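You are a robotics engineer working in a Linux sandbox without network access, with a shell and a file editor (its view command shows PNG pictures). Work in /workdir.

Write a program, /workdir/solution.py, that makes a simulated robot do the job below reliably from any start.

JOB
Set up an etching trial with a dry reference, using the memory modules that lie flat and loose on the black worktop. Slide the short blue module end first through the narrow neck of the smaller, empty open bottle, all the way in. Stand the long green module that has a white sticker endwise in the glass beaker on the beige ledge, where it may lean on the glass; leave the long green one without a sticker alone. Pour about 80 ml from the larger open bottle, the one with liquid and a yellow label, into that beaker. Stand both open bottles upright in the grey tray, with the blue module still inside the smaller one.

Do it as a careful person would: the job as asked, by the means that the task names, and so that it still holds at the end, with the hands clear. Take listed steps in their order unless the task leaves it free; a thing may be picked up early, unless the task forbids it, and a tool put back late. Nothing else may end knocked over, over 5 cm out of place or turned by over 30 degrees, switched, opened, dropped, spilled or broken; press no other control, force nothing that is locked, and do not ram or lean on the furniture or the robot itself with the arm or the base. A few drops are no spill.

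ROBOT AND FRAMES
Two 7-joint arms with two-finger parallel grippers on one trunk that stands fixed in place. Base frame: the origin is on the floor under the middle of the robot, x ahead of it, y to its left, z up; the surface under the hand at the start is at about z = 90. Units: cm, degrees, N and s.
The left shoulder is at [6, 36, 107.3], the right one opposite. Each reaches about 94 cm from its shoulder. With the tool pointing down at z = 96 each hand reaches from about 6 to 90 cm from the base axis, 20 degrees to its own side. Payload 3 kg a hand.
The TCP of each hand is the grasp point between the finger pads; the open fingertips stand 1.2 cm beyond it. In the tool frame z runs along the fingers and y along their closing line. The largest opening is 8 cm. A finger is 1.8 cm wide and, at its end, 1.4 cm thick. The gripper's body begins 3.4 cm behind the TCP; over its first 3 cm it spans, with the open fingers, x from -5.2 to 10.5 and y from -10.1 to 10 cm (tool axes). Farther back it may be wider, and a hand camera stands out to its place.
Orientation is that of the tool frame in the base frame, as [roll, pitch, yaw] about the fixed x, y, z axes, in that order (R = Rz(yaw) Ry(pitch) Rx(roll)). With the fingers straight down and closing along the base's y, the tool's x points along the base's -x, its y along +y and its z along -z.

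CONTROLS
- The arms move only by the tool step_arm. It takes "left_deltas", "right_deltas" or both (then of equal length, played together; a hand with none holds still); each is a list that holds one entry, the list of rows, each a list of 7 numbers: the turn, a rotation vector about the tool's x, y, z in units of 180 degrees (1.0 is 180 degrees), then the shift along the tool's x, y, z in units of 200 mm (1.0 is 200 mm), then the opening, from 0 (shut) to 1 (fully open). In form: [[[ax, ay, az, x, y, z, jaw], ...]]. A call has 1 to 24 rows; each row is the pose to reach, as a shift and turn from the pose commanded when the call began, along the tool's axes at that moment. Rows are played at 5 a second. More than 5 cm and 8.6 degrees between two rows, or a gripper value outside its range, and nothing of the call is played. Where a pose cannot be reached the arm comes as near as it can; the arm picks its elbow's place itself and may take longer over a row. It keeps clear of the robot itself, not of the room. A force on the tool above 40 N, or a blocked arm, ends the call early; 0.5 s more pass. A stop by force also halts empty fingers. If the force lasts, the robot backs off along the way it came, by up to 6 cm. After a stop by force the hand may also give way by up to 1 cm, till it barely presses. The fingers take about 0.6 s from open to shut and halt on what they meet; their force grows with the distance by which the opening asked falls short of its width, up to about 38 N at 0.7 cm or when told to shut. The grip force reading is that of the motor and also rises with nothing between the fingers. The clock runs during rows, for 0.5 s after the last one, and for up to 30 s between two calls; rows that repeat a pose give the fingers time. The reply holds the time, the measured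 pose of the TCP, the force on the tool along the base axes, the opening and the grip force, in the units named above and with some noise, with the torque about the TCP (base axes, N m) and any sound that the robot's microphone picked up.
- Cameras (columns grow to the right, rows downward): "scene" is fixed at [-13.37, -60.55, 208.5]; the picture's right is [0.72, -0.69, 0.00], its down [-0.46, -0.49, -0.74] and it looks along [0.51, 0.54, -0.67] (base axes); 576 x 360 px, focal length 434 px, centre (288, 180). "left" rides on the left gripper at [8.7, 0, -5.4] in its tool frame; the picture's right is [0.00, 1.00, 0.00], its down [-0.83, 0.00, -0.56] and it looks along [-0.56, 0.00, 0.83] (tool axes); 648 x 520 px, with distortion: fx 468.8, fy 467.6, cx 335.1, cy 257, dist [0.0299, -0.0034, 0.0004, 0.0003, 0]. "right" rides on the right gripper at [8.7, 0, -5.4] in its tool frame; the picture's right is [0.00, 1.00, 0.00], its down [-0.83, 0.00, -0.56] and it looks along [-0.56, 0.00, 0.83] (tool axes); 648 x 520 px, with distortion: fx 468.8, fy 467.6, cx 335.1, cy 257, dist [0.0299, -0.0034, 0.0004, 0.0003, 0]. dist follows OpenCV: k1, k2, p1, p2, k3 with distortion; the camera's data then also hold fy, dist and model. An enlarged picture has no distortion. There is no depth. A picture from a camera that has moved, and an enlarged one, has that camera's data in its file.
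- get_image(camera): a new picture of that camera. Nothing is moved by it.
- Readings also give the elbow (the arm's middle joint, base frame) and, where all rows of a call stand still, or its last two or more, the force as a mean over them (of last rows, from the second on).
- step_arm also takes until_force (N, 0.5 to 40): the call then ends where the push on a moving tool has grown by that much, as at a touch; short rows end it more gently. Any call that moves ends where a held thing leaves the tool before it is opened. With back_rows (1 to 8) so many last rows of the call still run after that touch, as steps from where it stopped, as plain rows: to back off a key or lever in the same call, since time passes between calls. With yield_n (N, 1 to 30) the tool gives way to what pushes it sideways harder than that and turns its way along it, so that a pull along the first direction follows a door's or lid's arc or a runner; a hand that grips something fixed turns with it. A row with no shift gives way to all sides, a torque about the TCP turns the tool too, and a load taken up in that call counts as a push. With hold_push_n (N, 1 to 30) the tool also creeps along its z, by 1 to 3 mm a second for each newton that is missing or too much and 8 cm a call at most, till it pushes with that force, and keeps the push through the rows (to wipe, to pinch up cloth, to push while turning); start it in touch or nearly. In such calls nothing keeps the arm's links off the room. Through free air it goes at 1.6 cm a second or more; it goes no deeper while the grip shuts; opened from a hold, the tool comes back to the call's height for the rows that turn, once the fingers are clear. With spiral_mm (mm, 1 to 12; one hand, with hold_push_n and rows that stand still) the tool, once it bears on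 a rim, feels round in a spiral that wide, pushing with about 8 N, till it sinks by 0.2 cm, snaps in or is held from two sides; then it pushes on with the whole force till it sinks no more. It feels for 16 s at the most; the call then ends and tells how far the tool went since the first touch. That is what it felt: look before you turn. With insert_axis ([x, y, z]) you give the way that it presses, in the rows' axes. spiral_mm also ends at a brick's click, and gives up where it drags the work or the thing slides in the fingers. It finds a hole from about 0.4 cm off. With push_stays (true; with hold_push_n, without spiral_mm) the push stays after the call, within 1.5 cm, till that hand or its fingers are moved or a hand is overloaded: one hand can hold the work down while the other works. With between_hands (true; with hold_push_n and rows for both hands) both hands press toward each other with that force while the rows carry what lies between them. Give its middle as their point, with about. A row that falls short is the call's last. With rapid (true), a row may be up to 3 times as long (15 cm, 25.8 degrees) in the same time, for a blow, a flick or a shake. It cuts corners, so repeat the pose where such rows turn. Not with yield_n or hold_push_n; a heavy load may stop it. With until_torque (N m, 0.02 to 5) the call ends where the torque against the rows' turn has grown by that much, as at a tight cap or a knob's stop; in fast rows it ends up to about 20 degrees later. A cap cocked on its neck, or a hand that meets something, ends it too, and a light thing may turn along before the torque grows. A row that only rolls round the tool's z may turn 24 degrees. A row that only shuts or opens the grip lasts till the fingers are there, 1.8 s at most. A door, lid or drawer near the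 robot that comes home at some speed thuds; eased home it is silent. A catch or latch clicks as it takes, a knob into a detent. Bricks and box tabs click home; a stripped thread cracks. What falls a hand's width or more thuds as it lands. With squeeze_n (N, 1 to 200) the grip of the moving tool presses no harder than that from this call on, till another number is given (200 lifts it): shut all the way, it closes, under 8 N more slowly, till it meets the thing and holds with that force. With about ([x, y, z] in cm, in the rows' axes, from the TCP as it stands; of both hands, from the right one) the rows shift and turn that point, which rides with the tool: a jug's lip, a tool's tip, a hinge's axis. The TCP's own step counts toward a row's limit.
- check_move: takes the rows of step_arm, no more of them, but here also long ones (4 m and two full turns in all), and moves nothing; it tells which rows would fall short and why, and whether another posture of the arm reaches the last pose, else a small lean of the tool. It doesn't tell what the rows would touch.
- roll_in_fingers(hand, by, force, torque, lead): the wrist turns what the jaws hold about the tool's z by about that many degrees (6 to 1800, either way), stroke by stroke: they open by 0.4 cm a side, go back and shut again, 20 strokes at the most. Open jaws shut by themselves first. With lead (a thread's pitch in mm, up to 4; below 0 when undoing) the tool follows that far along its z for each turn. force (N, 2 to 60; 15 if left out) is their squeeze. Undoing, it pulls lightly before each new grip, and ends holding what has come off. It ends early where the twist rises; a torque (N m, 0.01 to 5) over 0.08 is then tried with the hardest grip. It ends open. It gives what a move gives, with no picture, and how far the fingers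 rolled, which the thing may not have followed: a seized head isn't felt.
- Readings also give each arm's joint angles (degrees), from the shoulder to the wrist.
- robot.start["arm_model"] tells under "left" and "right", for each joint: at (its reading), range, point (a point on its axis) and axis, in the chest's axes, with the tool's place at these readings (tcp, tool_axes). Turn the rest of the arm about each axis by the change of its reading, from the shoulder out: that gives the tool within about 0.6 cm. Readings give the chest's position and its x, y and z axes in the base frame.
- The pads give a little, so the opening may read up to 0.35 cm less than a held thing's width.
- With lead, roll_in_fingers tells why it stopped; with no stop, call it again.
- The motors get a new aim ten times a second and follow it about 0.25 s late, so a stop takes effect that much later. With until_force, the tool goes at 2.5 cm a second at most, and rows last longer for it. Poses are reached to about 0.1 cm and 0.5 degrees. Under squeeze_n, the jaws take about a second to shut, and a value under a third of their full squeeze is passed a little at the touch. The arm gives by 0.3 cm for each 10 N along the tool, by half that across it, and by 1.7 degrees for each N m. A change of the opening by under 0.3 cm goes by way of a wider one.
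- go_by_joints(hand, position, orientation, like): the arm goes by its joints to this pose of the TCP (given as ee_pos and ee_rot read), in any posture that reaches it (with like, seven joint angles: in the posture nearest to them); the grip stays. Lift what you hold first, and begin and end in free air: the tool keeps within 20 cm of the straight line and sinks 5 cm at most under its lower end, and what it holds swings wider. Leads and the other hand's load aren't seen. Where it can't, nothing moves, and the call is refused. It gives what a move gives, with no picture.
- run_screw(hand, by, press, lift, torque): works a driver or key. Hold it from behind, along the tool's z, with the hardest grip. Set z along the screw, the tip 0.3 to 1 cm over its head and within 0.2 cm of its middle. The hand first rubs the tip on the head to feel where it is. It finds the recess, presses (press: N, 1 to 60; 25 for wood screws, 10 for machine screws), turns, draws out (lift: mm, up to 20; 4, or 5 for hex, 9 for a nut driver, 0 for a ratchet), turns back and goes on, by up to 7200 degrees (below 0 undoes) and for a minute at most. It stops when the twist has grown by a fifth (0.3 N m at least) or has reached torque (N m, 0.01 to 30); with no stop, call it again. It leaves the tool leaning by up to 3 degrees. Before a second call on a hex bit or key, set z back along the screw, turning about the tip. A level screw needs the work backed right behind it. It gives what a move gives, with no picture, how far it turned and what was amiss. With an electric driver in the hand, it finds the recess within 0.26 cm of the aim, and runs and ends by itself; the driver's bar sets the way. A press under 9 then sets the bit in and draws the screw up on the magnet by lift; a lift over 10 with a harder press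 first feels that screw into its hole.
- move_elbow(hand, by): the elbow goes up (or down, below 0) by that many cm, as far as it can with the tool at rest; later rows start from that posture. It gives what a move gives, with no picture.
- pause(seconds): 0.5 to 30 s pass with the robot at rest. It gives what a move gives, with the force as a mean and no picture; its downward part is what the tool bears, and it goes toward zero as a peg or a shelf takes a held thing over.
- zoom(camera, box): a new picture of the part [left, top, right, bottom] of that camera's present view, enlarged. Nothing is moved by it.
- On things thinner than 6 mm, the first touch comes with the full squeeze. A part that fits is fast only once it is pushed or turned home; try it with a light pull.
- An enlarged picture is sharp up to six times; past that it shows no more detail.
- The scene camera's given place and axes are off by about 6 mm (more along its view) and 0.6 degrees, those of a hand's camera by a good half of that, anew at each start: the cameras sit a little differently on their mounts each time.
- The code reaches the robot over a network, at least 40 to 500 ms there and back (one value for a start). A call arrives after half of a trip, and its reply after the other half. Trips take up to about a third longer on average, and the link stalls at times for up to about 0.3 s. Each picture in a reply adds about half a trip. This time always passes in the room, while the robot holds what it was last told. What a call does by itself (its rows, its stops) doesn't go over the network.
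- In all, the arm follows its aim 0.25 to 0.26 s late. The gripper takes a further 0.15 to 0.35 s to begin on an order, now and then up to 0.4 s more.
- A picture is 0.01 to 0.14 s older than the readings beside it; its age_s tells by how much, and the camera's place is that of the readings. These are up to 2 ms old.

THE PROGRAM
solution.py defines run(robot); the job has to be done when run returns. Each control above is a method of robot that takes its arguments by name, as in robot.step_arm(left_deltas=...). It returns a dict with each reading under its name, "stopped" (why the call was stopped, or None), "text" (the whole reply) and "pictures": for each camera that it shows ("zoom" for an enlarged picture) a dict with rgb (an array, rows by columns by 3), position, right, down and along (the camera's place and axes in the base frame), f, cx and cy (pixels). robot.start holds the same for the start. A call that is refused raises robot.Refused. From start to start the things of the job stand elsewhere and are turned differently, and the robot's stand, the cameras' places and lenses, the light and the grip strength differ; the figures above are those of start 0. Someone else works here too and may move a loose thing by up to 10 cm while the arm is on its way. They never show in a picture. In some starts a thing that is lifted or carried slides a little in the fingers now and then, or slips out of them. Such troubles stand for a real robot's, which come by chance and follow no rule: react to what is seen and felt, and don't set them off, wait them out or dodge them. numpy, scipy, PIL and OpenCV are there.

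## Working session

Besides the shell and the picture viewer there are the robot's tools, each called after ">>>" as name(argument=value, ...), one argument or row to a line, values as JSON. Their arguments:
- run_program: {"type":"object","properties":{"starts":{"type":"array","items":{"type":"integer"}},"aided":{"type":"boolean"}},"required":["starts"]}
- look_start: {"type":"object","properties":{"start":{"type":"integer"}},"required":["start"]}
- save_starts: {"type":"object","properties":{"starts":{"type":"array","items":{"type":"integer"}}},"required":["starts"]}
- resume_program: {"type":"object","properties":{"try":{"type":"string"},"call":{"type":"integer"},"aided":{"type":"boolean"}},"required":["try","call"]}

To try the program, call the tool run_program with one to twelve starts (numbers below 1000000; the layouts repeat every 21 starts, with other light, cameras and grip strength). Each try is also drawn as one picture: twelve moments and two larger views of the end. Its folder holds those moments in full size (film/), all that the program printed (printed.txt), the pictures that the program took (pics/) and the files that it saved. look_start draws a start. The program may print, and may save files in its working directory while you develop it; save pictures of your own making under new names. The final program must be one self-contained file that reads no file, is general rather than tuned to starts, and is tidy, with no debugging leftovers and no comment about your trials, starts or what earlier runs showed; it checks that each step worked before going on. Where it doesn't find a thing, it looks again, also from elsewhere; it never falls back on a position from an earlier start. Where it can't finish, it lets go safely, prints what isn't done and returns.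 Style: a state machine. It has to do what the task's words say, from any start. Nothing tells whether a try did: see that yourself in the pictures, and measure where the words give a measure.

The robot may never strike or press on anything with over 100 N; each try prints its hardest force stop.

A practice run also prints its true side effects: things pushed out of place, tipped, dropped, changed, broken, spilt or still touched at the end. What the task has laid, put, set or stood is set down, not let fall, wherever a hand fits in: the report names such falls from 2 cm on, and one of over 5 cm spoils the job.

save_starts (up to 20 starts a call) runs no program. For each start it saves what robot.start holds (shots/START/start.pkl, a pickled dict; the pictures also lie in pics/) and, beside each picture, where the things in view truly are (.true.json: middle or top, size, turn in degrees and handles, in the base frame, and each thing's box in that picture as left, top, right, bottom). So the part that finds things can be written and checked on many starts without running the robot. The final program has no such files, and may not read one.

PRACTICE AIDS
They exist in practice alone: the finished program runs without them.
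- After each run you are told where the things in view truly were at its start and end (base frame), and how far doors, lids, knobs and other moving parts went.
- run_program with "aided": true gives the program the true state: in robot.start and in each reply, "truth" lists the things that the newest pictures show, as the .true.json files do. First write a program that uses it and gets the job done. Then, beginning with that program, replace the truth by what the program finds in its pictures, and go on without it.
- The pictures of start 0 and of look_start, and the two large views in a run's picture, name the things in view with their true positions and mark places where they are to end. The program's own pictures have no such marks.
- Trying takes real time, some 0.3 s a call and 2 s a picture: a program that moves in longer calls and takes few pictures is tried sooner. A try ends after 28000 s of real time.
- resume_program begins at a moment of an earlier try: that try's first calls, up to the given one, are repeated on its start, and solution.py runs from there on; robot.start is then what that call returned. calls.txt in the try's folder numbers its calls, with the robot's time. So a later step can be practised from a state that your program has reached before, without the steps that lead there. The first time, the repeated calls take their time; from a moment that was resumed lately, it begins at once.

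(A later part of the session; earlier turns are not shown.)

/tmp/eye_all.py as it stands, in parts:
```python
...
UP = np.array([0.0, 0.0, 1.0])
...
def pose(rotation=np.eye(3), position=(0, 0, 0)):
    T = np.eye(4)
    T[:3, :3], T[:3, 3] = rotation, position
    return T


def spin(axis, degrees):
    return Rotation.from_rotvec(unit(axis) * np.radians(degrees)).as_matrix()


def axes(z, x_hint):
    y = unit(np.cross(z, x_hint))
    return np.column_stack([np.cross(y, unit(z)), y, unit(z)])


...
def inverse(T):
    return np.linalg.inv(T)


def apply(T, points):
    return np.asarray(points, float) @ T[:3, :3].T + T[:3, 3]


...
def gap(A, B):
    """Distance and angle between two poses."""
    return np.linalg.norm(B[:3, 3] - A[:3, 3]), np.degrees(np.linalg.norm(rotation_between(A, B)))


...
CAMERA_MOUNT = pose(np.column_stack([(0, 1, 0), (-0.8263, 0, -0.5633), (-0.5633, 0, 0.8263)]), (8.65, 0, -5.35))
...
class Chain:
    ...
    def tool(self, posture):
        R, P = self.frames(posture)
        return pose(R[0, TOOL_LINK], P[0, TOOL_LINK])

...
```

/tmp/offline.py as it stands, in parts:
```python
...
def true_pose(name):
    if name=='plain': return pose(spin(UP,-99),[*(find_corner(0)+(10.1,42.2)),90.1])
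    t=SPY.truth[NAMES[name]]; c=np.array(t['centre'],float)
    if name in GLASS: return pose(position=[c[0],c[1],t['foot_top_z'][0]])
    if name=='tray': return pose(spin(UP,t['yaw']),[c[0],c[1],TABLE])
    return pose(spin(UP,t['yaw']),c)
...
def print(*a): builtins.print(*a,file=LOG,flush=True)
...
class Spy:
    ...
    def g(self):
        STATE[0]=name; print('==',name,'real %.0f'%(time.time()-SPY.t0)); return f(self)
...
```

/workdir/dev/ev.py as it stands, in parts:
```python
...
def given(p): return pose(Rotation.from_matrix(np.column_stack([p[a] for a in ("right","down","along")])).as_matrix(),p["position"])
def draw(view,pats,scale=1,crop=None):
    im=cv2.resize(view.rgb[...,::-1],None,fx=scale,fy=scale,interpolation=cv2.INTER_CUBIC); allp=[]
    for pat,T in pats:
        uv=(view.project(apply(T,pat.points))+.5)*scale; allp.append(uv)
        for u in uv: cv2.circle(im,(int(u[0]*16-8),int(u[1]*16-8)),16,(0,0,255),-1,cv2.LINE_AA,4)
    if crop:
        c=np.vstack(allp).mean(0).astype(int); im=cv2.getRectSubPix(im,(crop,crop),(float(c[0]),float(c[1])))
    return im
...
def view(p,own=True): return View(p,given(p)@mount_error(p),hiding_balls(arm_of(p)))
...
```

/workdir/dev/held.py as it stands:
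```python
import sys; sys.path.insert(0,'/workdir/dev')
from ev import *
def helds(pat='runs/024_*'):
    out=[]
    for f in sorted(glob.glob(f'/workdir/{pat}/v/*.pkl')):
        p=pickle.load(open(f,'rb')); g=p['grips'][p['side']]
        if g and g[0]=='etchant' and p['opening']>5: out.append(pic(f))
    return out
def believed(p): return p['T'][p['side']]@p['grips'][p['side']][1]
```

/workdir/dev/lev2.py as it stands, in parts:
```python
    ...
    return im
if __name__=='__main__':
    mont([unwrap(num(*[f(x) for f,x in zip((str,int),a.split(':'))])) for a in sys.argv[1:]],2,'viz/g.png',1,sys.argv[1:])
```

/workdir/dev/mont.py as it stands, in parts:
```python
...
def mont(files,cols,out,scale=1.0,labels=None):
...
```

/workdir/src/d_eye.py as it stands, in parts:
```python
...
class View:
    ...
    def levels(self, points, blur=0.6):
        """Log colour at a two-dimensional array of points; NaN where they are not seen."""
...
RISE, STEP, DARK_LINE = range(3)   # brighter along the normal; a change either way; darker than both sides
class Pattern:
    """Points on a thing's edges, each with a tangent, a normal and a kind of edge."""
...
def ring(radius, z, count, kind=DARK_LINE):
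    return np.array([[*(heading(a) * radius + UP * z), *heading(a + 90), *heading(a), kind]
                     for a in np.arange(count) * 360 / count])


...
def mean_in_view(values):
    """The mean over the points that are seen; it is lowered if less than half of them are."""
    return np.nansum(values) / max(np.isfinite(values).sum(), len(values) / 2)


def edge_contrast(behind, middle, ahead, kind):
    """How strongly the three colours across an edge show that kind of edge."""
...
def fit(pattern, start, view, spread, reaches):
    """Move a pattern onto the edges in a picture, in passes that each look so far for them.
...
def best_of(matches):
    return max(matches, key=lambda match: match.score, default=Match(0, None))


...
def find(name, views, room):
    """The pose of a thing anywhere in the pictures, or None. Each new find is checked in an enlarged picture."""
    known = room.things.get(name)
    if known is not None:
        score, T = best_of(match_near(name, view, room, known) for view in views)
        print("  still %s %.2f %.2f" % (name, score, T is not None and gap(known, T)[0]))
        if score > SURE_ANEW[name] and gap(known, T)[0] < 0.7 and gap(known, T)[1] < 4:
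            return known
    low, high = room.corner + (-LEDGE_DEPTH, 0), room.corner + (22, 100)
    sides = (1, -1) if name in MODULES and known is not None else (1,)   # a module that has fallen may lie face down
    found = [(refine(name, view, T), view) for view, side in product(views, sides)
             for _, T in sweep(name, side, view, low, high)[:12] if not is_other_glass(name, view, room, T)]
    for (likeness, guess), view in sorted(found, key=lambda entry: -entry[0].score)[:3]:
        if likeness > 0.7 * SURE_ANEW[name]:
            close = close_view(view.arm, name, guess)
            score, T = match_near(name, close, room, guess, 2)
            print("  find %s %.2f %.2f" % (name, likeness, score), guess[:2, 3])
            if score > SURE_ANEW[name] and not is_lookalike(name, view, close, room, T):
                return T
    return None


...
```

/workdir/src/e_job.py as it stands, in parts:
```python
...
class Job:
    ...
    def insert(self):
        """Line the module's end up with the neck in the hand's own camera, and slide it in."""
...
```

>>> run_program(
  starts=[239,302,304,307],
  aided=true,
)

```text
start 239: the program ran to its end; ended at 97 s after 53 calls; force stops 0; side effects: none; picture: runs/025_start239/film.png
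truly, at the start (base frame, cm): laptop memory module middle [63.6, -0.7, 90.5], turned 72.0 degrees; sample bottle top [44.9, -19.2, 90.4], turned 54.0 degrees; column stand middle [93.9, 26.9, 118.0], turned -90.0 degrees; memory module middle [65.1, 1.0, 90.2], turned -99.0 degrees; beaker top [51.7, 2.7, 90.4], turned -80.0 degrees; etchant bottle middle [37.7, 37.9, 96.8], turned -134.0 degrees; lab beaker middle [51.7, 2.9, 94.7], turned -80.0 degrees; laptop tray middle [36.0, 9.3, 91.6], turned -85.0 degrees; sample bottle middle [44.9, -19.2, 94.7], turned 54.0 degrees; bluish PTFE tubing middle [76.9, 31.5, 105.7]; white vent plug middle [75.8, 24.8, 103.4], turned -90.0 degrees; luer collar middle [79.6, 29.6, 108.0], turned -150.0 degrees; bluish PTFE tubing middle [77.9, 21.7, 105.7]; luer socket middle [80.1, 28.7, 108.1], turned -150.0 degrees; white vent plug middle [75.0, 30.0, 101.4], turned -90.0 degrees; luer socket middle [79.5, 19.4, 107.0], turned -145.0 degrees
truly, at the end (base frame, cm): laptop memory module middle [63.6, -0.7, 90.5], turned 72.0 degrees; sample bottle top [44.9, -19.2, 90.4], turned 54.0 degrees; column stand middle [93.9, 26.9, 118.0], turned -90.0 degrees; memory module middle [65.1, 1.0, 90.2], turned -99.0 degrees; beaker top [51.7, 2.7, 90.4], turned -80.0 degrees; etchant bottle middle [37.7, 37.9, 96.8], turned -134.0 degrees; lab beaker middle [51.7, 2.9, 94.7], turned -80.0 degrees; laptop tray middle [36.0, 9.3, 91.6], turned -85.0 degrees; sample bottle middle [44.9, -19.2, 94.7], turned 54.0 degrees; memory module middle [67.9, 32.2, 91.9], turned -116.0 degrees; memory module middle [68.5, 31.0, 91.9], turned -116.0 degrees; memory module middle [68.8, 29.1, 93.3], turned -116.0 degrees; slotted board rack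 middle [69.4, 30.3, 91.5], turned -116.0 degrees; memory module middle [69.9, 28.7, 92.0], turned -116.0 degrees; memory module middle [71.9, 30.3, 91.9], turned -116.0 degrees; pump plug middle [50.7, -42.7, 107.0], turned -90.0 degrees

start 302: the program ran to its end; ended at 105 s after 52 calls; force stops 0; side effects: none; picture: runs/025_start302/film.png
truly, at the start (base frame, cm): laptop memory module middle [63.6, -0.7, 90.5], turned 72.0 degrees; sample bottle top [44.9, -19.2, 90.4], turned 54.0 degrees; column stand middle [93.9, 26.9, 118.0], turned -90.0 degrees; memory module middle [65.1, 1.0, 90.2], turned -99.0 degrees; beaker top [51.7, 2.7, 90.4], turned -80.0 degrees; etchant bottle middle [37.7, 37.9, 96.8], turned -134.0 degrees; lab beaker middle [51.7, 2.9, 94.7], turned -80.0 degrees; laptop tray middle [36.0, 9.3, 91.6], turned -85.0 degrees; sample bottle middle [44.9, -19.2, 94.7], turned 54.0 degrees; pump plug middle [50.7, -42.7, 107.0], turned -90.0 degrees; white vent plug middle [75.8, 24.8, 103.4], turned -90.0 degrees; bluish PTFE tubing middle [77.9, 21.7, 105.7]; bluish PTFE tubing middle [76.9, 31.5, 105.7]; thick silicone tubing middle [77.7, 12.4, 108.7]; white vent plug middle [75.0, 30.0, 101.4], turned -90.0 degrees; luer collar middle [79.6, 29.6, 108.0], turned -150.0 degrees
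truly, at the end (base frame, cm): laptop memory module middle [63.6, -0.7, 90.5], turned 72.0 degrees; sample bottle top [44.9, -19.2, 90.4], turned 54.0 degrees; column stand middle [93.9, 26.9, 118.0], turned -90.0 degrees; memory module middle [65.1, 1.0, 90.2], turned -99.0 degrees; beaker top [51.7, 2.7, 90.4], turned -80.0 degrees; etchant bottle middle [37.7, 37.9, 96.8], turned -134.0 degrees; lab beaker middle [51.7, 2.9, 94.7], turned -80.0 degrees; laptop tray middle [36.0, 9.3, 91.6], turned -85.0 degrees; sample bottle middle [44.9, -19.2, 94.7], turned 54.0 degrees; memory module middle [67.9, 32.1, 91.9], turned -116.0 degrees; memory module middle [68.5, 30.9, 91.9], turned -116.0 degrees; memory module middle [68.8, 29.0, 93.3], turned -116.0 degrees; slotted board rack middle [69.4, 30.3, 91.5], turned -116.0 degrees; memory module middle [69.9, 28.7, 92.0], turned -116.0 degrees; memory module middle [71.9, 30.3, 91.9], turned -116.0 degrees; pump plug middle [50.7, -42.7, 107.0], turned -90.0 degrees
truly, parts that move: pump speed dial turns from 0 (shut) to 270 (open) degrees: 129.6 at the start, 129.6 to 129.6 on the way, 129.6 at the end

start 304: the program ran to its end; ended at 96 s after 52 calls; force stops 0; side effects: none; picture: runs/025_start304/film.png
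truly, at the start (base frame, cm): laptop memory module middle [63.6, -0.7, 90.5], turned 72.0 degrees; sample bottle top [44.4, -27.0, 90.4], turned 55.0 degrees; column stand middle [93.9, 26.9, 118.0], turned -90.0 degrees; memory module middle [65.1, 1.0, 90.2], turned -99.0 degrees; beaker top [36.0, 21.3, 90.4], turned 122.0 degrees; etchant bottle middle [44.7, 35.2, 96.8], turned 97.0 degrees; lab beaker middle [36.1, 21.1, 94.7], turned 122.0 degrees; laptop tray middle [34.9, 0.3, 91.6], turned 79.0 degrees; sample bottle middle [44.4, -27.0, 94.7], turned 55.0 degrees; bluish PTFE tubing middle [76.9, 31.5, 105.7]; white vent plug middle [75.8, 24.8, 103.4], turned -90.0 degrees; luer collar middle [79.6, 29.6, 108.0], turned -150.0 degrees; bluish PTFE tubing middle [77.9, 21.7, 105.7]; luer socket middle [80.1, 28.7, 108.1], turned -150.0 degrees; white vent plug middle [75.0, 30.0, 101.4], turned -90.0 degrees; thick silicone tubing middle [77.7, 12.4, 108.7]
truly, at the end (base frame, cm): laptop memory module middle [63.6, -0.7, 90.5], turned 72.0 degrees; sample bottle top [44.4, -27.0, 90.4], turned 55.0 degrees; column stand middle [93.9, 26.9, 118.0], turned -90.0 degrees; memory module middle [65.1, 1.0, 90.2], turned -99.0 degrees; etchant bottle middle [44.7, 35.2, 96.8], turned 97.0 degrees; lab beaker middle [36.1, 21.1, 94.7], turned 122.0 degrees; laptop tray middle [34.9, 0.3, 91.6], turned 79.0 degrees; sample bottle middle [44.4, -27.0, 94.7], turned 55.0 degrees; memory module middle [68.8, 29.0, 93.3], turned -116.0 degrees; slotted board rack middle [69.4, 30.3, 91.5], turned -116.0 degrees; flow cell middle [71.8, 17.2, 94.3], turned -112.0 degrees; blue ported cap middle [76.4, 30.0, 96.6], turned -90.0 degrees; feed bottle middle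 [76.4, 30.0, 95.0], turned -90.0 degrees; strip bottle middle [76.7, 24.1, 96.0], turned -90.0 degrees; blue ported cap middle [76.7, 24.1, 97.6], turned -90.0 degrees; pump plug middle [50.7, -42.7, 107.0], turned -90.0 degrees

start 307: the program ran to its end; ended at 102 s after 53 calls; force stops 0; side effects: none; picture: runs/025_start307/film.png
truly, at the start (base frame, cm): laptop memory module middle [63.6, -5.7, 90.5], turned 72.0 degrees; sample bottle top [43.5, -27.3, 90.4], turned 23.0 degrees; column stand middle [93.9, 21.9, 118.0], turned -90.0 degrees; memory module middle [65.1, -4.0, 90.2], turned -99.0 degrees; beaker top [51.0, 12.1, 90.4], turned 102.0 degrees; etchant bottle middle [48.8, 24.3, 96.8], turned -142.0 degrees; lab beaker middle [51.0, 11.9, 94.7], turned 102.0 degrees; laptop tray middle [34.8, 1.8, 91.6], turned 71.0 degrees; sample bottle middle [43.5, -27.3, 94.7], turned 23.0 degrees; luer socket middle [80.7, -9.1, 110.2], turned -86.0 degrees; luer collar middle [80.6, -9.7, 109.2], turned -86.0 degrees; thin PTFE tubing middle [79.5, -1.9, 115.4]; bluish PTFE tubing middle [76.9, 26.5, 105.7]; luer collar middle [79.6, 24.6, 108.0], turned -150.0 degrees; pump speed dial middle [84.1, -10.5, 108.0], turned to 129.6 degrees (shut 0.0, open 270.0); luer socket middle [80.1, 23.7, 108.1], turned -150.0 degrees
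truly, at the end (base frame, cm): laptop memory module middle [63.6, -5.7, 90.5], turned 72.0 degrees; sample bottle top [43.5, -27.3, 90.4], turned 23.0 degrees; column stand middle [93.9, 21.9, 118.0], turned -90.0 degrees; memory module middle [65.1, -4.0, 90.2], turned -99.0 degrees; beaker top [51.0, 12.1, 90.4], turned 102.0 degrees; etchant bottle middle [48.8, 24.3, 96.8], turned -142.0 degrees; lab beaker middle [51.0, 11.9, 94.7], turned 102.0 degrees; laptop tray middle [34.8, 1.8, 91.6], turned 71.0 degrees; sample bottle middle [43.5, -27.3, 94.7], turned 23.0 degrees; memory module middle [67.9, 27.1, 91.9], turned -116.0 degrees; memory module middle [68.8, 24.0, 93.3], turned -116.0 degrees; memory module middle [68.5, 25.9, 91.9], turned -116.0 degrees; slotted board rack middle [69.4, 25.3, 91.5], turned -116.0 degrees; memory module middle [69.9, 23.7, 92.0], turned -116.0 degrees; memory module middle [71.9, 25.3, 91.9], turned -116.0 degrees; flow cell middle [71.8, 12.2, 94.3], turned -112.0 degrees
truly, parts that move: pump speed dial turns from 0 (shut) to 270 (open) degrees: 129.6 at the start, 129.6 to 129.6 on the way, 129.6 at the end
```

```bash
cd /workdir; grep -E "find" runs/025_start239/log.txt; python - <<'E'
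import sys; sys.path.insert(0,'dev')
from held import *
H=helds('runs/025_start304')
ims=[]
for p in H[:12]:
    T=p['things']['etchant']; ims.append(draw(view(p),[(Pattern([ring(r,13.7,48) for r in (1.84,2.11)],.1,.1),T)]))
mont(ims,4,'viz/g.png',0.68,'0,0 0,.7 0,1.4 0,2.1 0,2.8 9,2.1 9,1 9,0 18,0 18,1 18,2.1 -8,2.1'.split())
E
```

```text
  find tray 0.89 0.94 [36.02  9.47]
  find etchant 0.86 0.96 [37.74 37.91]
  find beaker 0.73 0.87 [51.66  2.87]
  find sample 0.80 0.96 [ 44.8  -19.17]
```

View /workdir/viz/g.png

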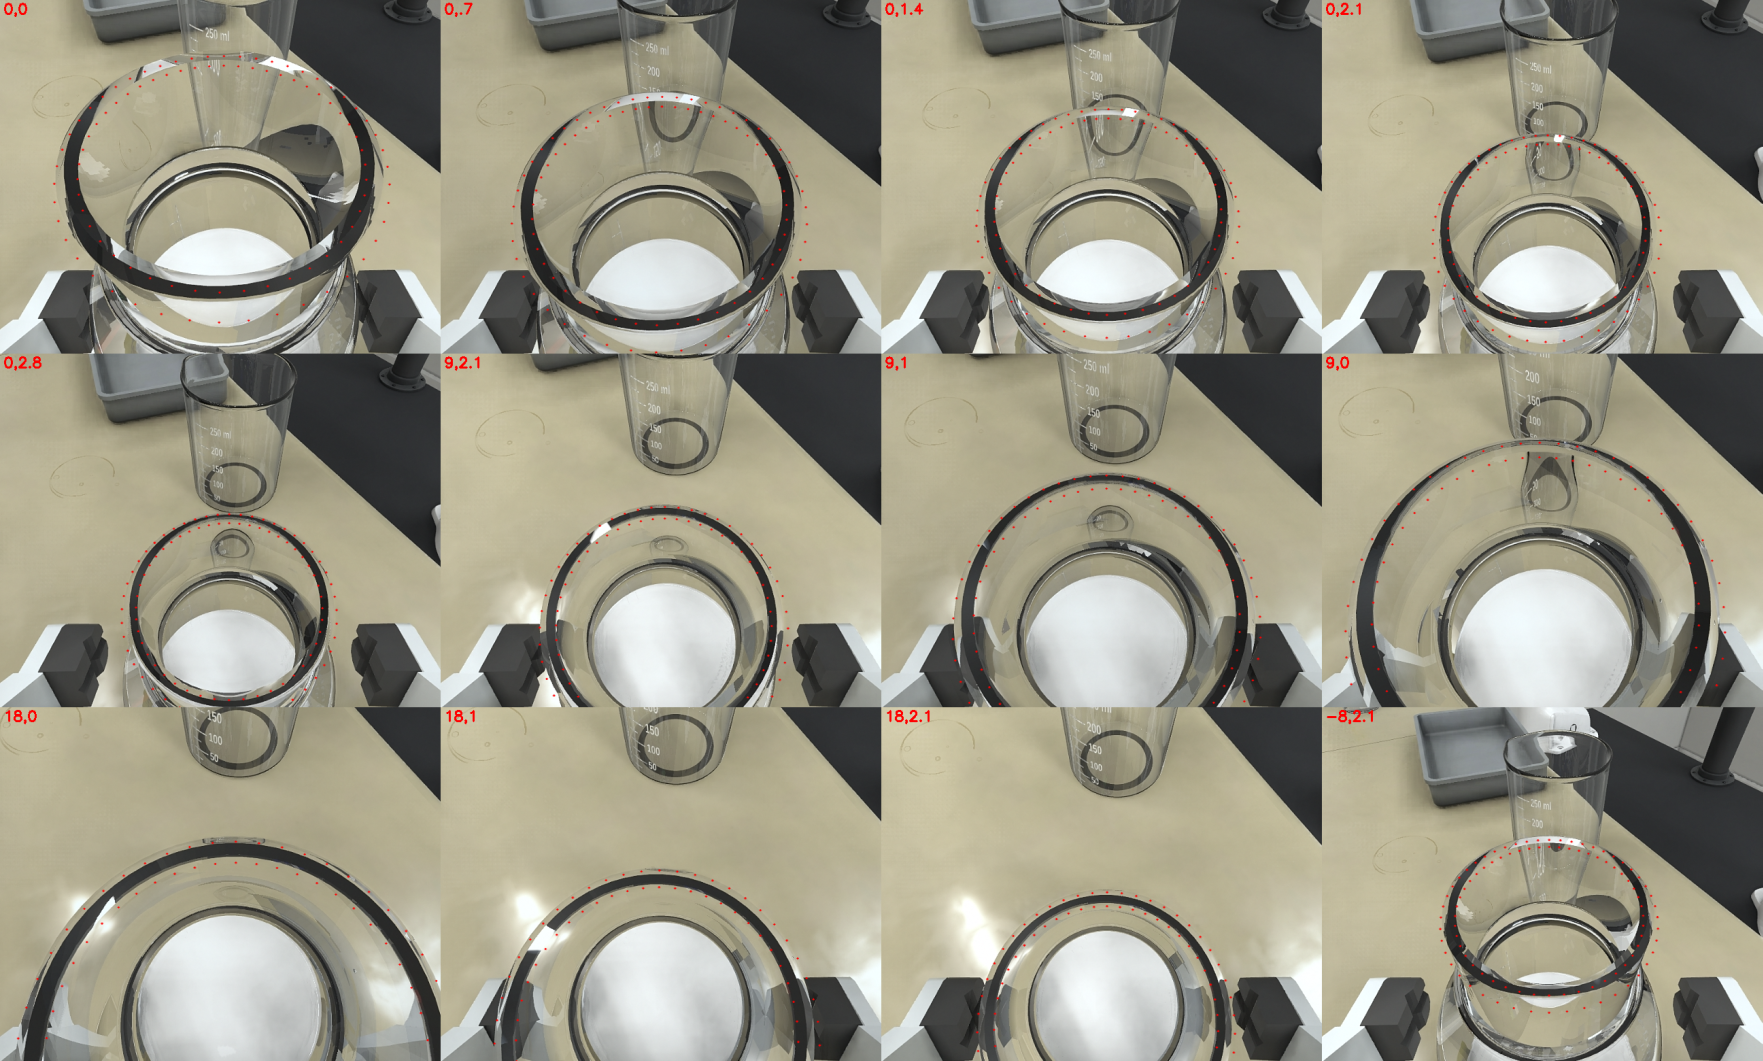

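```bash
cd /workdir; cat > /tmp/t.py <<'E'
import sys; sys.path.insert(0,'dev')
from held import *
BODY_GRASP=7.0
H=13.7-BODY_GRASP
RIM=Pattern([ring(radius, H, 48, STEP) for radius in (1.84,2.11)], 0.03, 0.15)
def follow_bottle(view, tool, expected, mode):
    hold = pose(axes(expected[:3, 2], tool[:3, 2]), apply(expected, UP * BODY_GRASP))
    starts = [hold @ pose(spin((0, 1, 0), swing)) @ pose(position=-UP * slide)
              for swing, slide in product(np.arange(-22, 16,0.75), np.arange(-0.4, 3, 0.1))]
    bands = [view.levels(np.array([apply(T, ring(radius, H, 48)[:, :3]) for T in starts]),2) for radius in (1.75,1.97,2.19)] if 0 else \
       [view.levels(np.einsum('nab,kb->nka',np.array(starts)[:,:3],np.c_[ring(radius, H, 48)[:, :3],np.ones(48)]),2) for radius in (1.75,1.97,2.19)]
    sc=np.array([mean_in_view(r) for r in np.clip(edge_contrast(*bands,DARK_LINE)/0.6,0,1)])
    o=np.argsort(-sc); far=[sc[k] for k in o if gap(starts[k]@pose(position=UP*H),starts[o[0]]@pose(position=UP*H))[0]>0.8][0]
    T=starts[o[0]]; score=0
    if mode==1: score,T=fit(RIM,T,view,(0.15,0.1,0.3,0.3,2,0),(0.12,0.08,0.05))
    if mode==2: score,T=fit(Pattern([ring(1.97,H,64)],0.16,0.5),T,view,(0.15,0.1,0.3,0.3,2,0),(0.15,0.1,0.08))
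    if mode==3: score,T=best_of(fit(RIM,starts[k],view,(0.15,0.1,0.3,0.3,2,0),(0.12,0.08,0.05)) for k in o[:8])
    return sc[o[0]],far,score,apply(inverse(hold)@T,UP*H)-UP*H,hold
if __name__=='__main__':
  for p in helds(sys.argv[1]):
    v=view(p); tool=given(p)@inverse(CAMERA_MOUNT); B=tool@p['grips'][p['side']][1]; t=p['truth']['etchant bottle'];  line=p['file'][23:32]
    for mode in (0,1,2,3):
        t0=time.time(); s,far,s2,d,hold=follow_bottle(v,tool,B,mode)
        if 'offset' in p['file']: d=d-(apply(inverse(hold),true_pose(p,'etchant')[:3,3]+UP*13.7)-UP*H)
        line+=(' %.2f %.2f'%(s,far) if mode==0 else '')+' | %.2f %5.2f %5.2f %5.2f'%(s2,*d)
    print(line)
E
OMP_NUM_THREADS=1 timeout 500 python -u /tmp/t.py 'runs/024_*' > /tmp/a.txt & OMP_NUM_THREADS=1 timeout 500 python -u /tmp/t.py 'runs/025_*' ; wait; cat /tmp/a.txt
```

```text
239/v/027 0.53 0.42 | 0.00 -0.51  0.10 -2.82 | 0.96 -0.48  0.10 -2.83 | 0.47 -0.35  0.07 -2.90 | 0.96 -0.49  0.10 -2.75
239/v/029 0.55 0.54 | 0.00  0.15  0.05 -0.20 | 0.87  0.17  0.02 -0.16 | 0.67  0.17  0.02 -0.19 | 0.94  0.20  0.04 -0.16
239/v/031 0.47 0.39 | 0.00 -1.06  0.14 -1.88 | 0.74 -0.95  0.12 -1.98 | 0.49 -0.92  0.17 -2.08 | 0.90 -1.01  0.12 -1.97
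239/v/033 0.83 0.43 | 0.00  0.13  0.03 -0.22 | 0.88  0.18  0.05 -0.20 | 0.90  0.17  0.02 -0.27 | 0.90  0.18  0.05 -0.20
239/v/035 0.73 0.49 | 0.00  0.18  0.10 -0.20 | 0.83  0.22  0.07 -0.33 | 0.94  0.19  0.02 -0.30 | 0.92  0.09  0.06 -0.27
239/v/037 0.91 0.54 | 0.00  0.26  0.09 -0.32 | 0.84  0.18  0.07 -0.26 | 0.93  0.21  0.03 -0.28 | 0.84  0.18  0.07 -0.26
239/v/039 0.61 0.52 | 0.00 -0.23  0.16  0.16 | 0.83 -0.11  0.16  0.03 | 0.99  0.12  0.02 -0.14 | 0.89  0.02  0.14 -0.03
239/v/041 0.60 0.58 | 0.00  0.34  0.09 -2.78 | 0.78  0.47  0.11 -2.79 | 0.70  0.46  0.00 -2.96 | 0.91  0.21  0.04 -0.11
239/v/043 0.82 0.61 | 0.00  0.31  0.02 -0.30 | 0.73  0.30  0.01 -0.30 | 0.75  0.10  0.02 -0.18 | 0.73  0.32  0.03 -0.34
239/v/045 0.72 0.53 | 0.00  0.08  0.13 -0.16 | 0.85  0.22  0.07 -0.25 | 0.86  0.10  0.02 -0.19 | 0.85  0.22  0.07 -0.25
239/v/047 0.88 0.40 | 0.00  0.12  0.08 -0.25 | 0.88  0.06  0.07 -0.26 | 0.98  0.14  0.02 -0.28 | 0.90  0.05  0.06 -0.25
239/v/049 0.57 0.38 | 0.00  0.17  0.11 -0.24 | 0.92  0.18  0.04 -0.24 | 0.74  0.19  0.03 -0.24 | 0.93  0.17  0.04 -0.24
239/v/051 0.57 0.48 | 0.00  0.14  0.09 -0.17 | 0.92  0.17  0.03 -0.19 | 0.68  0.18  0.02 -0.20 | 0.92  0.17  0.04 -0.21
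239/v/053 0.48 0.43 | 0.00  0.14  0.09 -0.18 | 0.96  0.17  0.02 -0.17 | 0.65  0.18  0.01 -0.18 | 0.96  0.17  0.02 -0.17
302/v/026 0.49 0.48 | 0.00 -0.60 -0.11 -2.69 | 0.90 -0.50 -0.06 -2.75 | 0.50 -0.38 -0.03 -2.87 | 0.96  0.16 -0.08 -0.18
302/v/028 0.64 0.49 | 0.00  0.10 -0.01 -0.08 | 0.93  0.14 -0.03 -0.14 | 0.74  0.10 -0.04 -0.20 | 0.95  0.16 -0.01 -0.19
302/v/030 0.39 0.31 | 0.00 -0.07 -0.23  0.18 | 0.76 -0.03 -0.15  0.09 | 0.87  0.10 -0.06 -0.21 | 0.78 -0.09 -0.16  0.08
302/v/032 0.81 0.42 | 0.00  0.10 -0.01 -0.14 | 0.95  0.17 -0.03 -0.26 | 0.95  0.11 -0.07 -0.25 | 0.95  0.17 -0.03 -0.26
302/v/034 0.54 0.40 | 0.00 -0.01 -0.18 -0.14 | 0.71  0.04 -0.20 -0.13 | 0.98  0.13 -0.06 -0.33 | 0.73  0.06 -0.19 -0.10
302/v/036 0.66 0.55 | 0.00  0.34 -0.15 -0.42 | 0.86  0.24 -0.12 -0.32 | 0.95  0.19 -0.05 -0.26 | 0.92  0.46 -0.13 -0.49
302/v/038 0.68 0.53 | 0.00  0.37 -0.15 -0.33 | 0.80  0.41 -0.14 -0.31 | 0.95  0.20 -0.05 -0.19 | 0.91  0.45 -0.12 -0.39
302/v/040 0.72 0.67 | 0.00  0.26 -0.05 -0.12 | 0.88  0.16 -0.04 -0.11 | 0.78  0.16 -0.09 -0.11 | 0.88  0.16 -0.04 -0.11
302/v/042 0.68 0.57 | 0.00  0.38 -0.20 -0.53 | 0.89  0.35 -0.22 -0.54 | 0.91  0.04 -0.07 -0.19 | 0.95  0.30 -0.24 -0.52
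302/v/044 0.93 0.49 | 0.00  0.09 -0.08 -0.28 | 0.80  0.13 -0.08 -0.39 | 0.95  0.08 -0.04 -0.23 | 0.83  0.33 -0.12 -0.44
302/v/046 0.97 0.53 | 0.00  0.15 -0.07 -0.42 | 0.81  0.16 -0.09 -0.50 | 0.99  0.11 -0.07 -0.34 | 0.90  0.10 -0.13 -0.36
302/v/048 0.50 0.40 | 0.00  0.10 -0.14 -0.20 | 0.86  0.13 -0.05 -0.17 | 0.75  0.12 -0.04 -0.21 | 0.86  0.13 -0.05 -0.17
302/v/050 0.64 0.43 | 0.00  0.07 -0.08 -0.10 | 0.94  0.12 -0.05 -0.16 | 0.72  0.12 -0.05 -0.19 | 0.97  0.11 -0.05 -0.18
302/v/052 0.33 0.32 | 0.00  0.29 -0.25 -0.45 | 0.70  0.34 -0.20 -0.39 | 0.68  0.16 -0.05 -0.17 | 0.70  0.34 -0.20 -0.39
304/v/026 0.51 0.41 | 0.00  0.18 -0.08 -0.26 | 0.71  0.20 -0.03 -0.24 | 0.66  0.18 -0.00 -0.19 | 0.93  0.21 -0.02 -0.13
304/v/028 0.43 0.40 | 0.00  0.16 -0.14  0.00 | 0.73  0.13 -0.15 -0.05 | 0.73  0.20 -0.01 -0.21 | 0.87 -0.81 -0.08 -2.36
304/v/030 0.71 0.34 | 0.00  0.16 -0.03 -0.19 | 0.85  0.21 -0.01 -0.18 | 0.77  0.19 -0.01 -0.25 | 0.92  0.23  0.01 -0.27
304/v/032 0.63 0.37 | 0.00  0.12 -0.07 -0.12 | 0.85  0.21 -0.01 -0.22 | 0.83  0.20 -0.01 -0.30 | 0.90  0.22 -0.02 -0.29
304/v/034 0.82 0.39 | 0.00  0.14  0.01 -0.30 | 0.90  0.20  0.00 -0.36 | 0.89  0.16 -0.04 -0.35 | 0.91  0.20  0.00 -0.36
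304/v/036 0.63 0.45 | 0.00  0.38 -0.10 -0.37 | 0.85  0.43 -0.05 -0.39 | 0.89  0.24  0.00 -0.29 | 0.87  0.51 -0.04 -0.45
304/v/038 0.95 0.49 | 0.00  0.26 -0.05 -0.20 | 0.82  0.22 -0.06 -0.24 | 1.00  0.24 -0.01 -0.23 | 0.89  0.15 -0.02 -0.17
304/v/040 0.49 0.43 | 0.00  0.34 -0.16 -2.70 | 0.81  0.41 -0.13 -2.77 | 0.60  0.56 -0.08 -2.99 | 0.92  0.49 -0.14 -2.89
304/v/042 0.81 0.54 | 0.00  0.29  0.07 -0.25 | 0.78  0.29  0.06 -0.27 | 1.00  0.15 -0.02 -0.16 | 0.86  0.40  0.05 -0.36
304/v/044 0.61 0.55 | 0.00  0.49 -0.16 -0.65 | 0.76  0.43 -0.15 -0.58 | 0.92  0.21 -0.00 -0.27 | 0.78  0.64 -0.11 -0.79
304/v/046 0.88 0.58 | 0.00  0.24 -0.07 -0.28 | 0.82  0.17 -0.02 -0.14 | 0.91  0.16 -0.02 -0.25 | 0.86  0.16 -0.02 -0.12
304/v/048 0.70 0.31 | 0.00  0.18 -0.02 -0.20 | 0.88  0.21 -0.02 -0.19 | 0.74  0.20 -0.02 -0.24 | 0.93  0.19 -0.02 -0.27
304/v/050 0.51 0.41 | 0.00  0.19  0.00 -0.18 | 0.87  0.19 -0.01 -0.21 | 0.60  0.20 -0.01 -0.26 | 0.89  0.17 -0.02 -0.22
304/v/052 0.41 0.39 | 0.00  0.29 -0.01 -0.28 | 0.97  0.22 -0.02 -0.17 | 0.47  0.23 -0.00 -0.23 | 0.98  0.22 -0.02 -0.17
307/v/027 0.61 0.39 | 0.00 -0.52 -0.09 -3.01 | 0.90 -0.46 -0.08 -3.02 | 0.63 -0.42 -0.07 -3.12 | 0.93 -0.38 -0.06 -3.02
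307/v/029 0.39 0.33 | 0.00 -0.94 -0.22 -2.25 | 0.72 -0.90 -0.26 -2.27 | 0.46 -1.02 -0.10 -2.23 | 0.93 -1.26 -0.25 -1.66
307/v/031 0.52 0.40 | 0.00  0.25 -0.12 -0.14 | 0.85  0.18 -0.07 -0.11 | 0.61  0.20 -0.06 -0.15 | 0.88  0.20 -0.09 -0.16
307/v/033 0.67 0.35 | 0.00  0.19 -0.03 -0.18 | 0.89  0.22 -0.04 -0.24 | 0.69  0.16 -0.08 -0.19 | 0.91  0.21 -0.04 -0.23
307/v/035 0.77 0.33 | 0.00  0.11 -0.04 -0.14 | 0.81  0.16 -0.06 -0.18 | 0.82  0.16 -0.05 -0.26 | 0.92  0.08 -0.06 -0.18
307/v/037 0.63 0.57 | 0.00  0.24 -0.13 -0.30 | 0.75  0.31 -0.16 -0.43 | 0.90  0.11 -0.03 -0.18 | 0.90  0.56 -0.14 -0.58
307/v/039 0.62 0.49 | 0.00  0.43 -0.17 -0.39 | 0.88  0.50 -0.18 -0.46 | 0.84  0.16 -0.05 -0.19 | 0.91  0.37 -0.18 -0.40
307/v/041 0.44 0.33 | 0.00  0.41  0.01 -2.92 | 0.95  0.52  0.01 -3.13 | 0.42  0.48 -0.01 -3.07 | 1.00  0.44 -0.05 -3.15
307/v/043 0.68 0.49 | 0.00  0.34 -0.05 -0.38 | 0.70  0.16  0.01 -0.21 | 0.59  0.01 -0.01 -0.11 | 0.81  0.48 -0.08 -0.59
307/v/045 0.66 0.45 | 0.00  0.59 -0.21 -0.96 | 0.78  0.59 -0.24 -0.99 | 0.68  0.52 -0.22 -0.96 | 0.91  0.70 -0.19 -1.13
307/v/047 0.54 0.45 | 0.00 -0.02  0.02 -0.11 | 0.92 -0.01 -0.01 -0.22 | 0.67  0.01 -0.04 -0.15 | 0.98  0.30  0.04 -0.53
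307/v/049 0.54 0.26 | 0.00  0.03 -0.03 -0.19 | 0.90  0.13 -0.05 -0.19 | 0.60  0.09 -0.04 -0.21 | 0.94  0.12 -0.06 -0.19
307/v/051 0.47 0.37 | 0.00  0.01 -0.01 -0.03 | 0.94  0.04 -0.04 -0.13 | 0.60  0.09 -0.08 -0.17 | 0.95  0.07 -0.06 -0.12
307/v/053 0.35 0.34 | 0.00 -1.27 -0.18 -2.76 | 0.81 -1.24 -0.18 -2.76 | 0.47 -1.04 -0.09 -3.02 | 0.86 -1.92 -0.21 -1.91
125/v/027 0.57 0.42 | 0.00  0.06  0.00 -0.00 | 0.96  0.07  0.04 -0.00 | 0.61  0.04  0.04 -0.04 | 0.97  0.06  0.04  0.01
125/v/035 0.57 0.44 | 0.00  0.06 -0.00 -0.00 | 0.97  0.08  0.04 -0.01 | 0.62  0.04  0.04 -0.04 | 0.98  0.08  0.04 -0.01
125/v/038 0.49 0.42 | 0.00  0.48 -0.00 -0.22 | 0.82  0.50  0.02 -0.19 | 0.59  0.51  0.03 -0.16 | 0.98  0.51  0.02 -0.10
125/v/041 0.55 0.40 | 0.00  0.75  0.00 -0.14 | 0.93  0.83  0.02 -0.16 | 0.62  0.84  0.02 -0.19 | 0.93  0.84  0.02 -0.14
125/v/045 0.58 0.39 | 0.00  0.83  0.00 -0.15 | 0.81  0.84  0.03 -0.15 | 0.69  0.86  0.02 -0.19 | 0.83  0.84  0.03 -0.15
125/v/049 0.57 0.38 | 0.00  0.82 -0.00 -0.25 | 0.79  0.84  0.02 -0.24 | 0.64  0.85  0.02 -0.20 | 0.91  0.84  0.02 -0.16
125/v/053 0.57 0.37 | 0.00  0.49 -0.00 -0.12 | 0.76  0.52  0.02 -0.13 | 0.66  0.53  0.02 -0.16 | 0.85  0.53  0.02 -0.10
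125/v/057 0.57 0.39 | 0.00  0.49 -0.00 -0.12 | 0.75  0.52  0.01 -0.15 | 0.68  0.52  0.03 -0.14 | 0.83  0.53  0.01 -0.11
125/v/068 0.51 0.34 | 0.00  0.31  0.00 -0.21 | 0.78  0.37  0.05 -0.17 | 0.63  0.34  0.02 -0.16 | 0.92  0.38  0.04 -0.10
125/v/071 0.42 0.32 | 0.00  0.31  0.00 -0.31 | 0.75  0.33  0.01 -0.28 | 0.55  0.34  0.04 -0.20 | 0.88  0.27 -0.04 -0.00
125/v/074 0.39 0.30 | 0.00  0.32  0.00 -0.11 | 0.80  0.36  0.04 -0.13 | 0.61  0.34  0.04 -0.16 | 0.84  0.27 -0.05  0.05
231/v/029 0.53 0.49 | 0.00 -0.76  0.00 -2.67 | 0.90 -0.68  0.03 -2.70 | 0.45 -0.84  0.05 -2.60 | 0.97 -0.58  0.02 -2.83
231/v/033 0.55 0.47 | 0.00 -0.76 -0.00 -2.67 | 0.89 -0.68  0.04 -2.70 | 0.47 -0.85  0.04 -2.58 | 0.97 -0.59  0.02 -2.83
231/v/036 0.55 0.50 | 0.00 -1.09  0.00 -2.23 | 0.93 -1.00  0.01 -2.36 | 0.48 -1.04  0.01 -2.39 | 0.93 -1.00  0.01 -2.36
231/v/039 0.50 0.47 | 0.00 -0.03 -0.00 -0.10 | 0.95  0.03  0.02 -0.04 | 0.55 -0.00  0.02 -0.08 | 0.97  0.03  0.02 -0.03
231/v/043 0.57 0.56 | 0.00 -0.58  0.00 -2.84 | 0.88 -0.50  0.01 -2.83 | 0.55 -0.54  0.02 -2.94 | 0.96 -0.54  0.02 -2.80
231/v/047 0.53 0.42 | 0.00  0.06 -0.00 -0.00 | 0.89  0.04 -0.01 -0.08 | 0.66  0.01  0.02 -0.08 | 0.95  0.06  0.01 -0.10
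231/v/051 0.59 0.32 | 0.00  0.06 -0.00 -0.00 | 0.89  0.02  0.03 -0.03 | 0.69  0.02  0.03 -0.09 | 0.91  0.03  0.00 -0.09
231/v/055 0.63 0.36 | 0.00  0.06  0.00 -0.00 | 0.91  0.03  0.02 -0.03 | 0.72  0.01  0.03 -0.08 | 0.94  0.06  0.02 -0.10
231/v/061 0.48 0.48 | 0.00 -0.76 -0.00 -2.67 | 0.92 -0.75 -0.03 -2.64 | 0.54 -0.66  0.03 -2.86 | 0.97  0.03  0.03 -0.04
231/v/064 0.49 0.46 | 0.00 -0.78 -0.00 -2.57 | 0.91 -0.69  0.03 -2.67 | 0.42 -0.82 -0.00 -2.63 | 0.97 -0.74  0.03 -2.61
231/v/067 0.59 0.41 | 0.00  0.23 -0.00 -0.10 | 0.94  0.28  0.01 -0.07 | 0.61  0.24  0.01 -0.13 | 0.95 -0.84 -0.00 -2.35
251/v/028 0.58 0.38 | 0.00  0.06  0.00  0.10 | 0.90  0.11 -0.00 -0.02 | 0.66  0.14  0.02 -0.01 | 0.92  0.10 -0.00 -0.03
251/v/035 0.58 0.38 | 0.00  0.06  0.00  0.10 | 0.90  0.11 -0.00 -0.02 | 0.65  0.14  0.02 -0.01 | 0.91  0.10 -0.00 -0.03
251/v/038 0.50 0.39 | 0.00  0.15  0.00 -0.00 | 0.90  0.16 -0.01 -0.00 | 0.55  0.14  0.01 -0.03 | 0.93  0.12 -0.00 -0.04
251/v/041 0.63 0.32 | 0.00  0.15 -0.00 -0.00 | 0.86  0.17 -0.00 -0.00 | 0.67  0.16  0.00 -0.04 | 0.89  0.16 -0.00 -0.00
251/v/045 0.69 0.34 | 0.00  0.15  0.00 -0.00 | 0.83  0.17 -0.01  0.00 | 0.72  0.18 -0.00 -0.06 | 0.87  0.16 -0.01 -0.01
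251/v/049 0.66 0.35 | 0.00  0.15  0.00 -0.00 | 0.85  0.17 -0.00 -0.00 | 0.66  0.18 -0.00 -0.06 | 0.89  0.15  0.00 -0.02
251/v/053 0.64 0.36 | 0.00  0.15 -0.00 -0.00 | 0.82  0.17 -0.00 -0.00 | 0.69  0.18  0.00 -0.06 | 0.87  0.13 -0.00 -0.05
251/v/057 0.67 0.36 | 0.00  0.15 -0.00 -0.00 | 0.85  0.17 -0.00 -0.01 | 0.71  0.17  0.00 -0.05 | 0.85  0.17 -0.00 -0.01
251/v/068 0.63 0.33 | 0.00  0.15 -0.00 -0.00 | 0.86  0.17  0.00 -0.01 | 0.66  0.16  0.00 -0.04 | 0.90  0.17  0.00 -0.01
251/v/071 0.49 0.36 | 0.00  0.15  0.00 -0.00 | 0.90  0.17  0.00 -0.01 | 0.57  0.15  0.01 -0.07 | 0.93  0.10  0.01 -0.03
251/v/074 0.44 0.29 | 0.00  0.15 -0.00 -0.00 | 0.91  0.17  0.00  0.00 | 0.61  0.16  0.01 -0.09 | 0.91  0.17 -0.00  0.00
```

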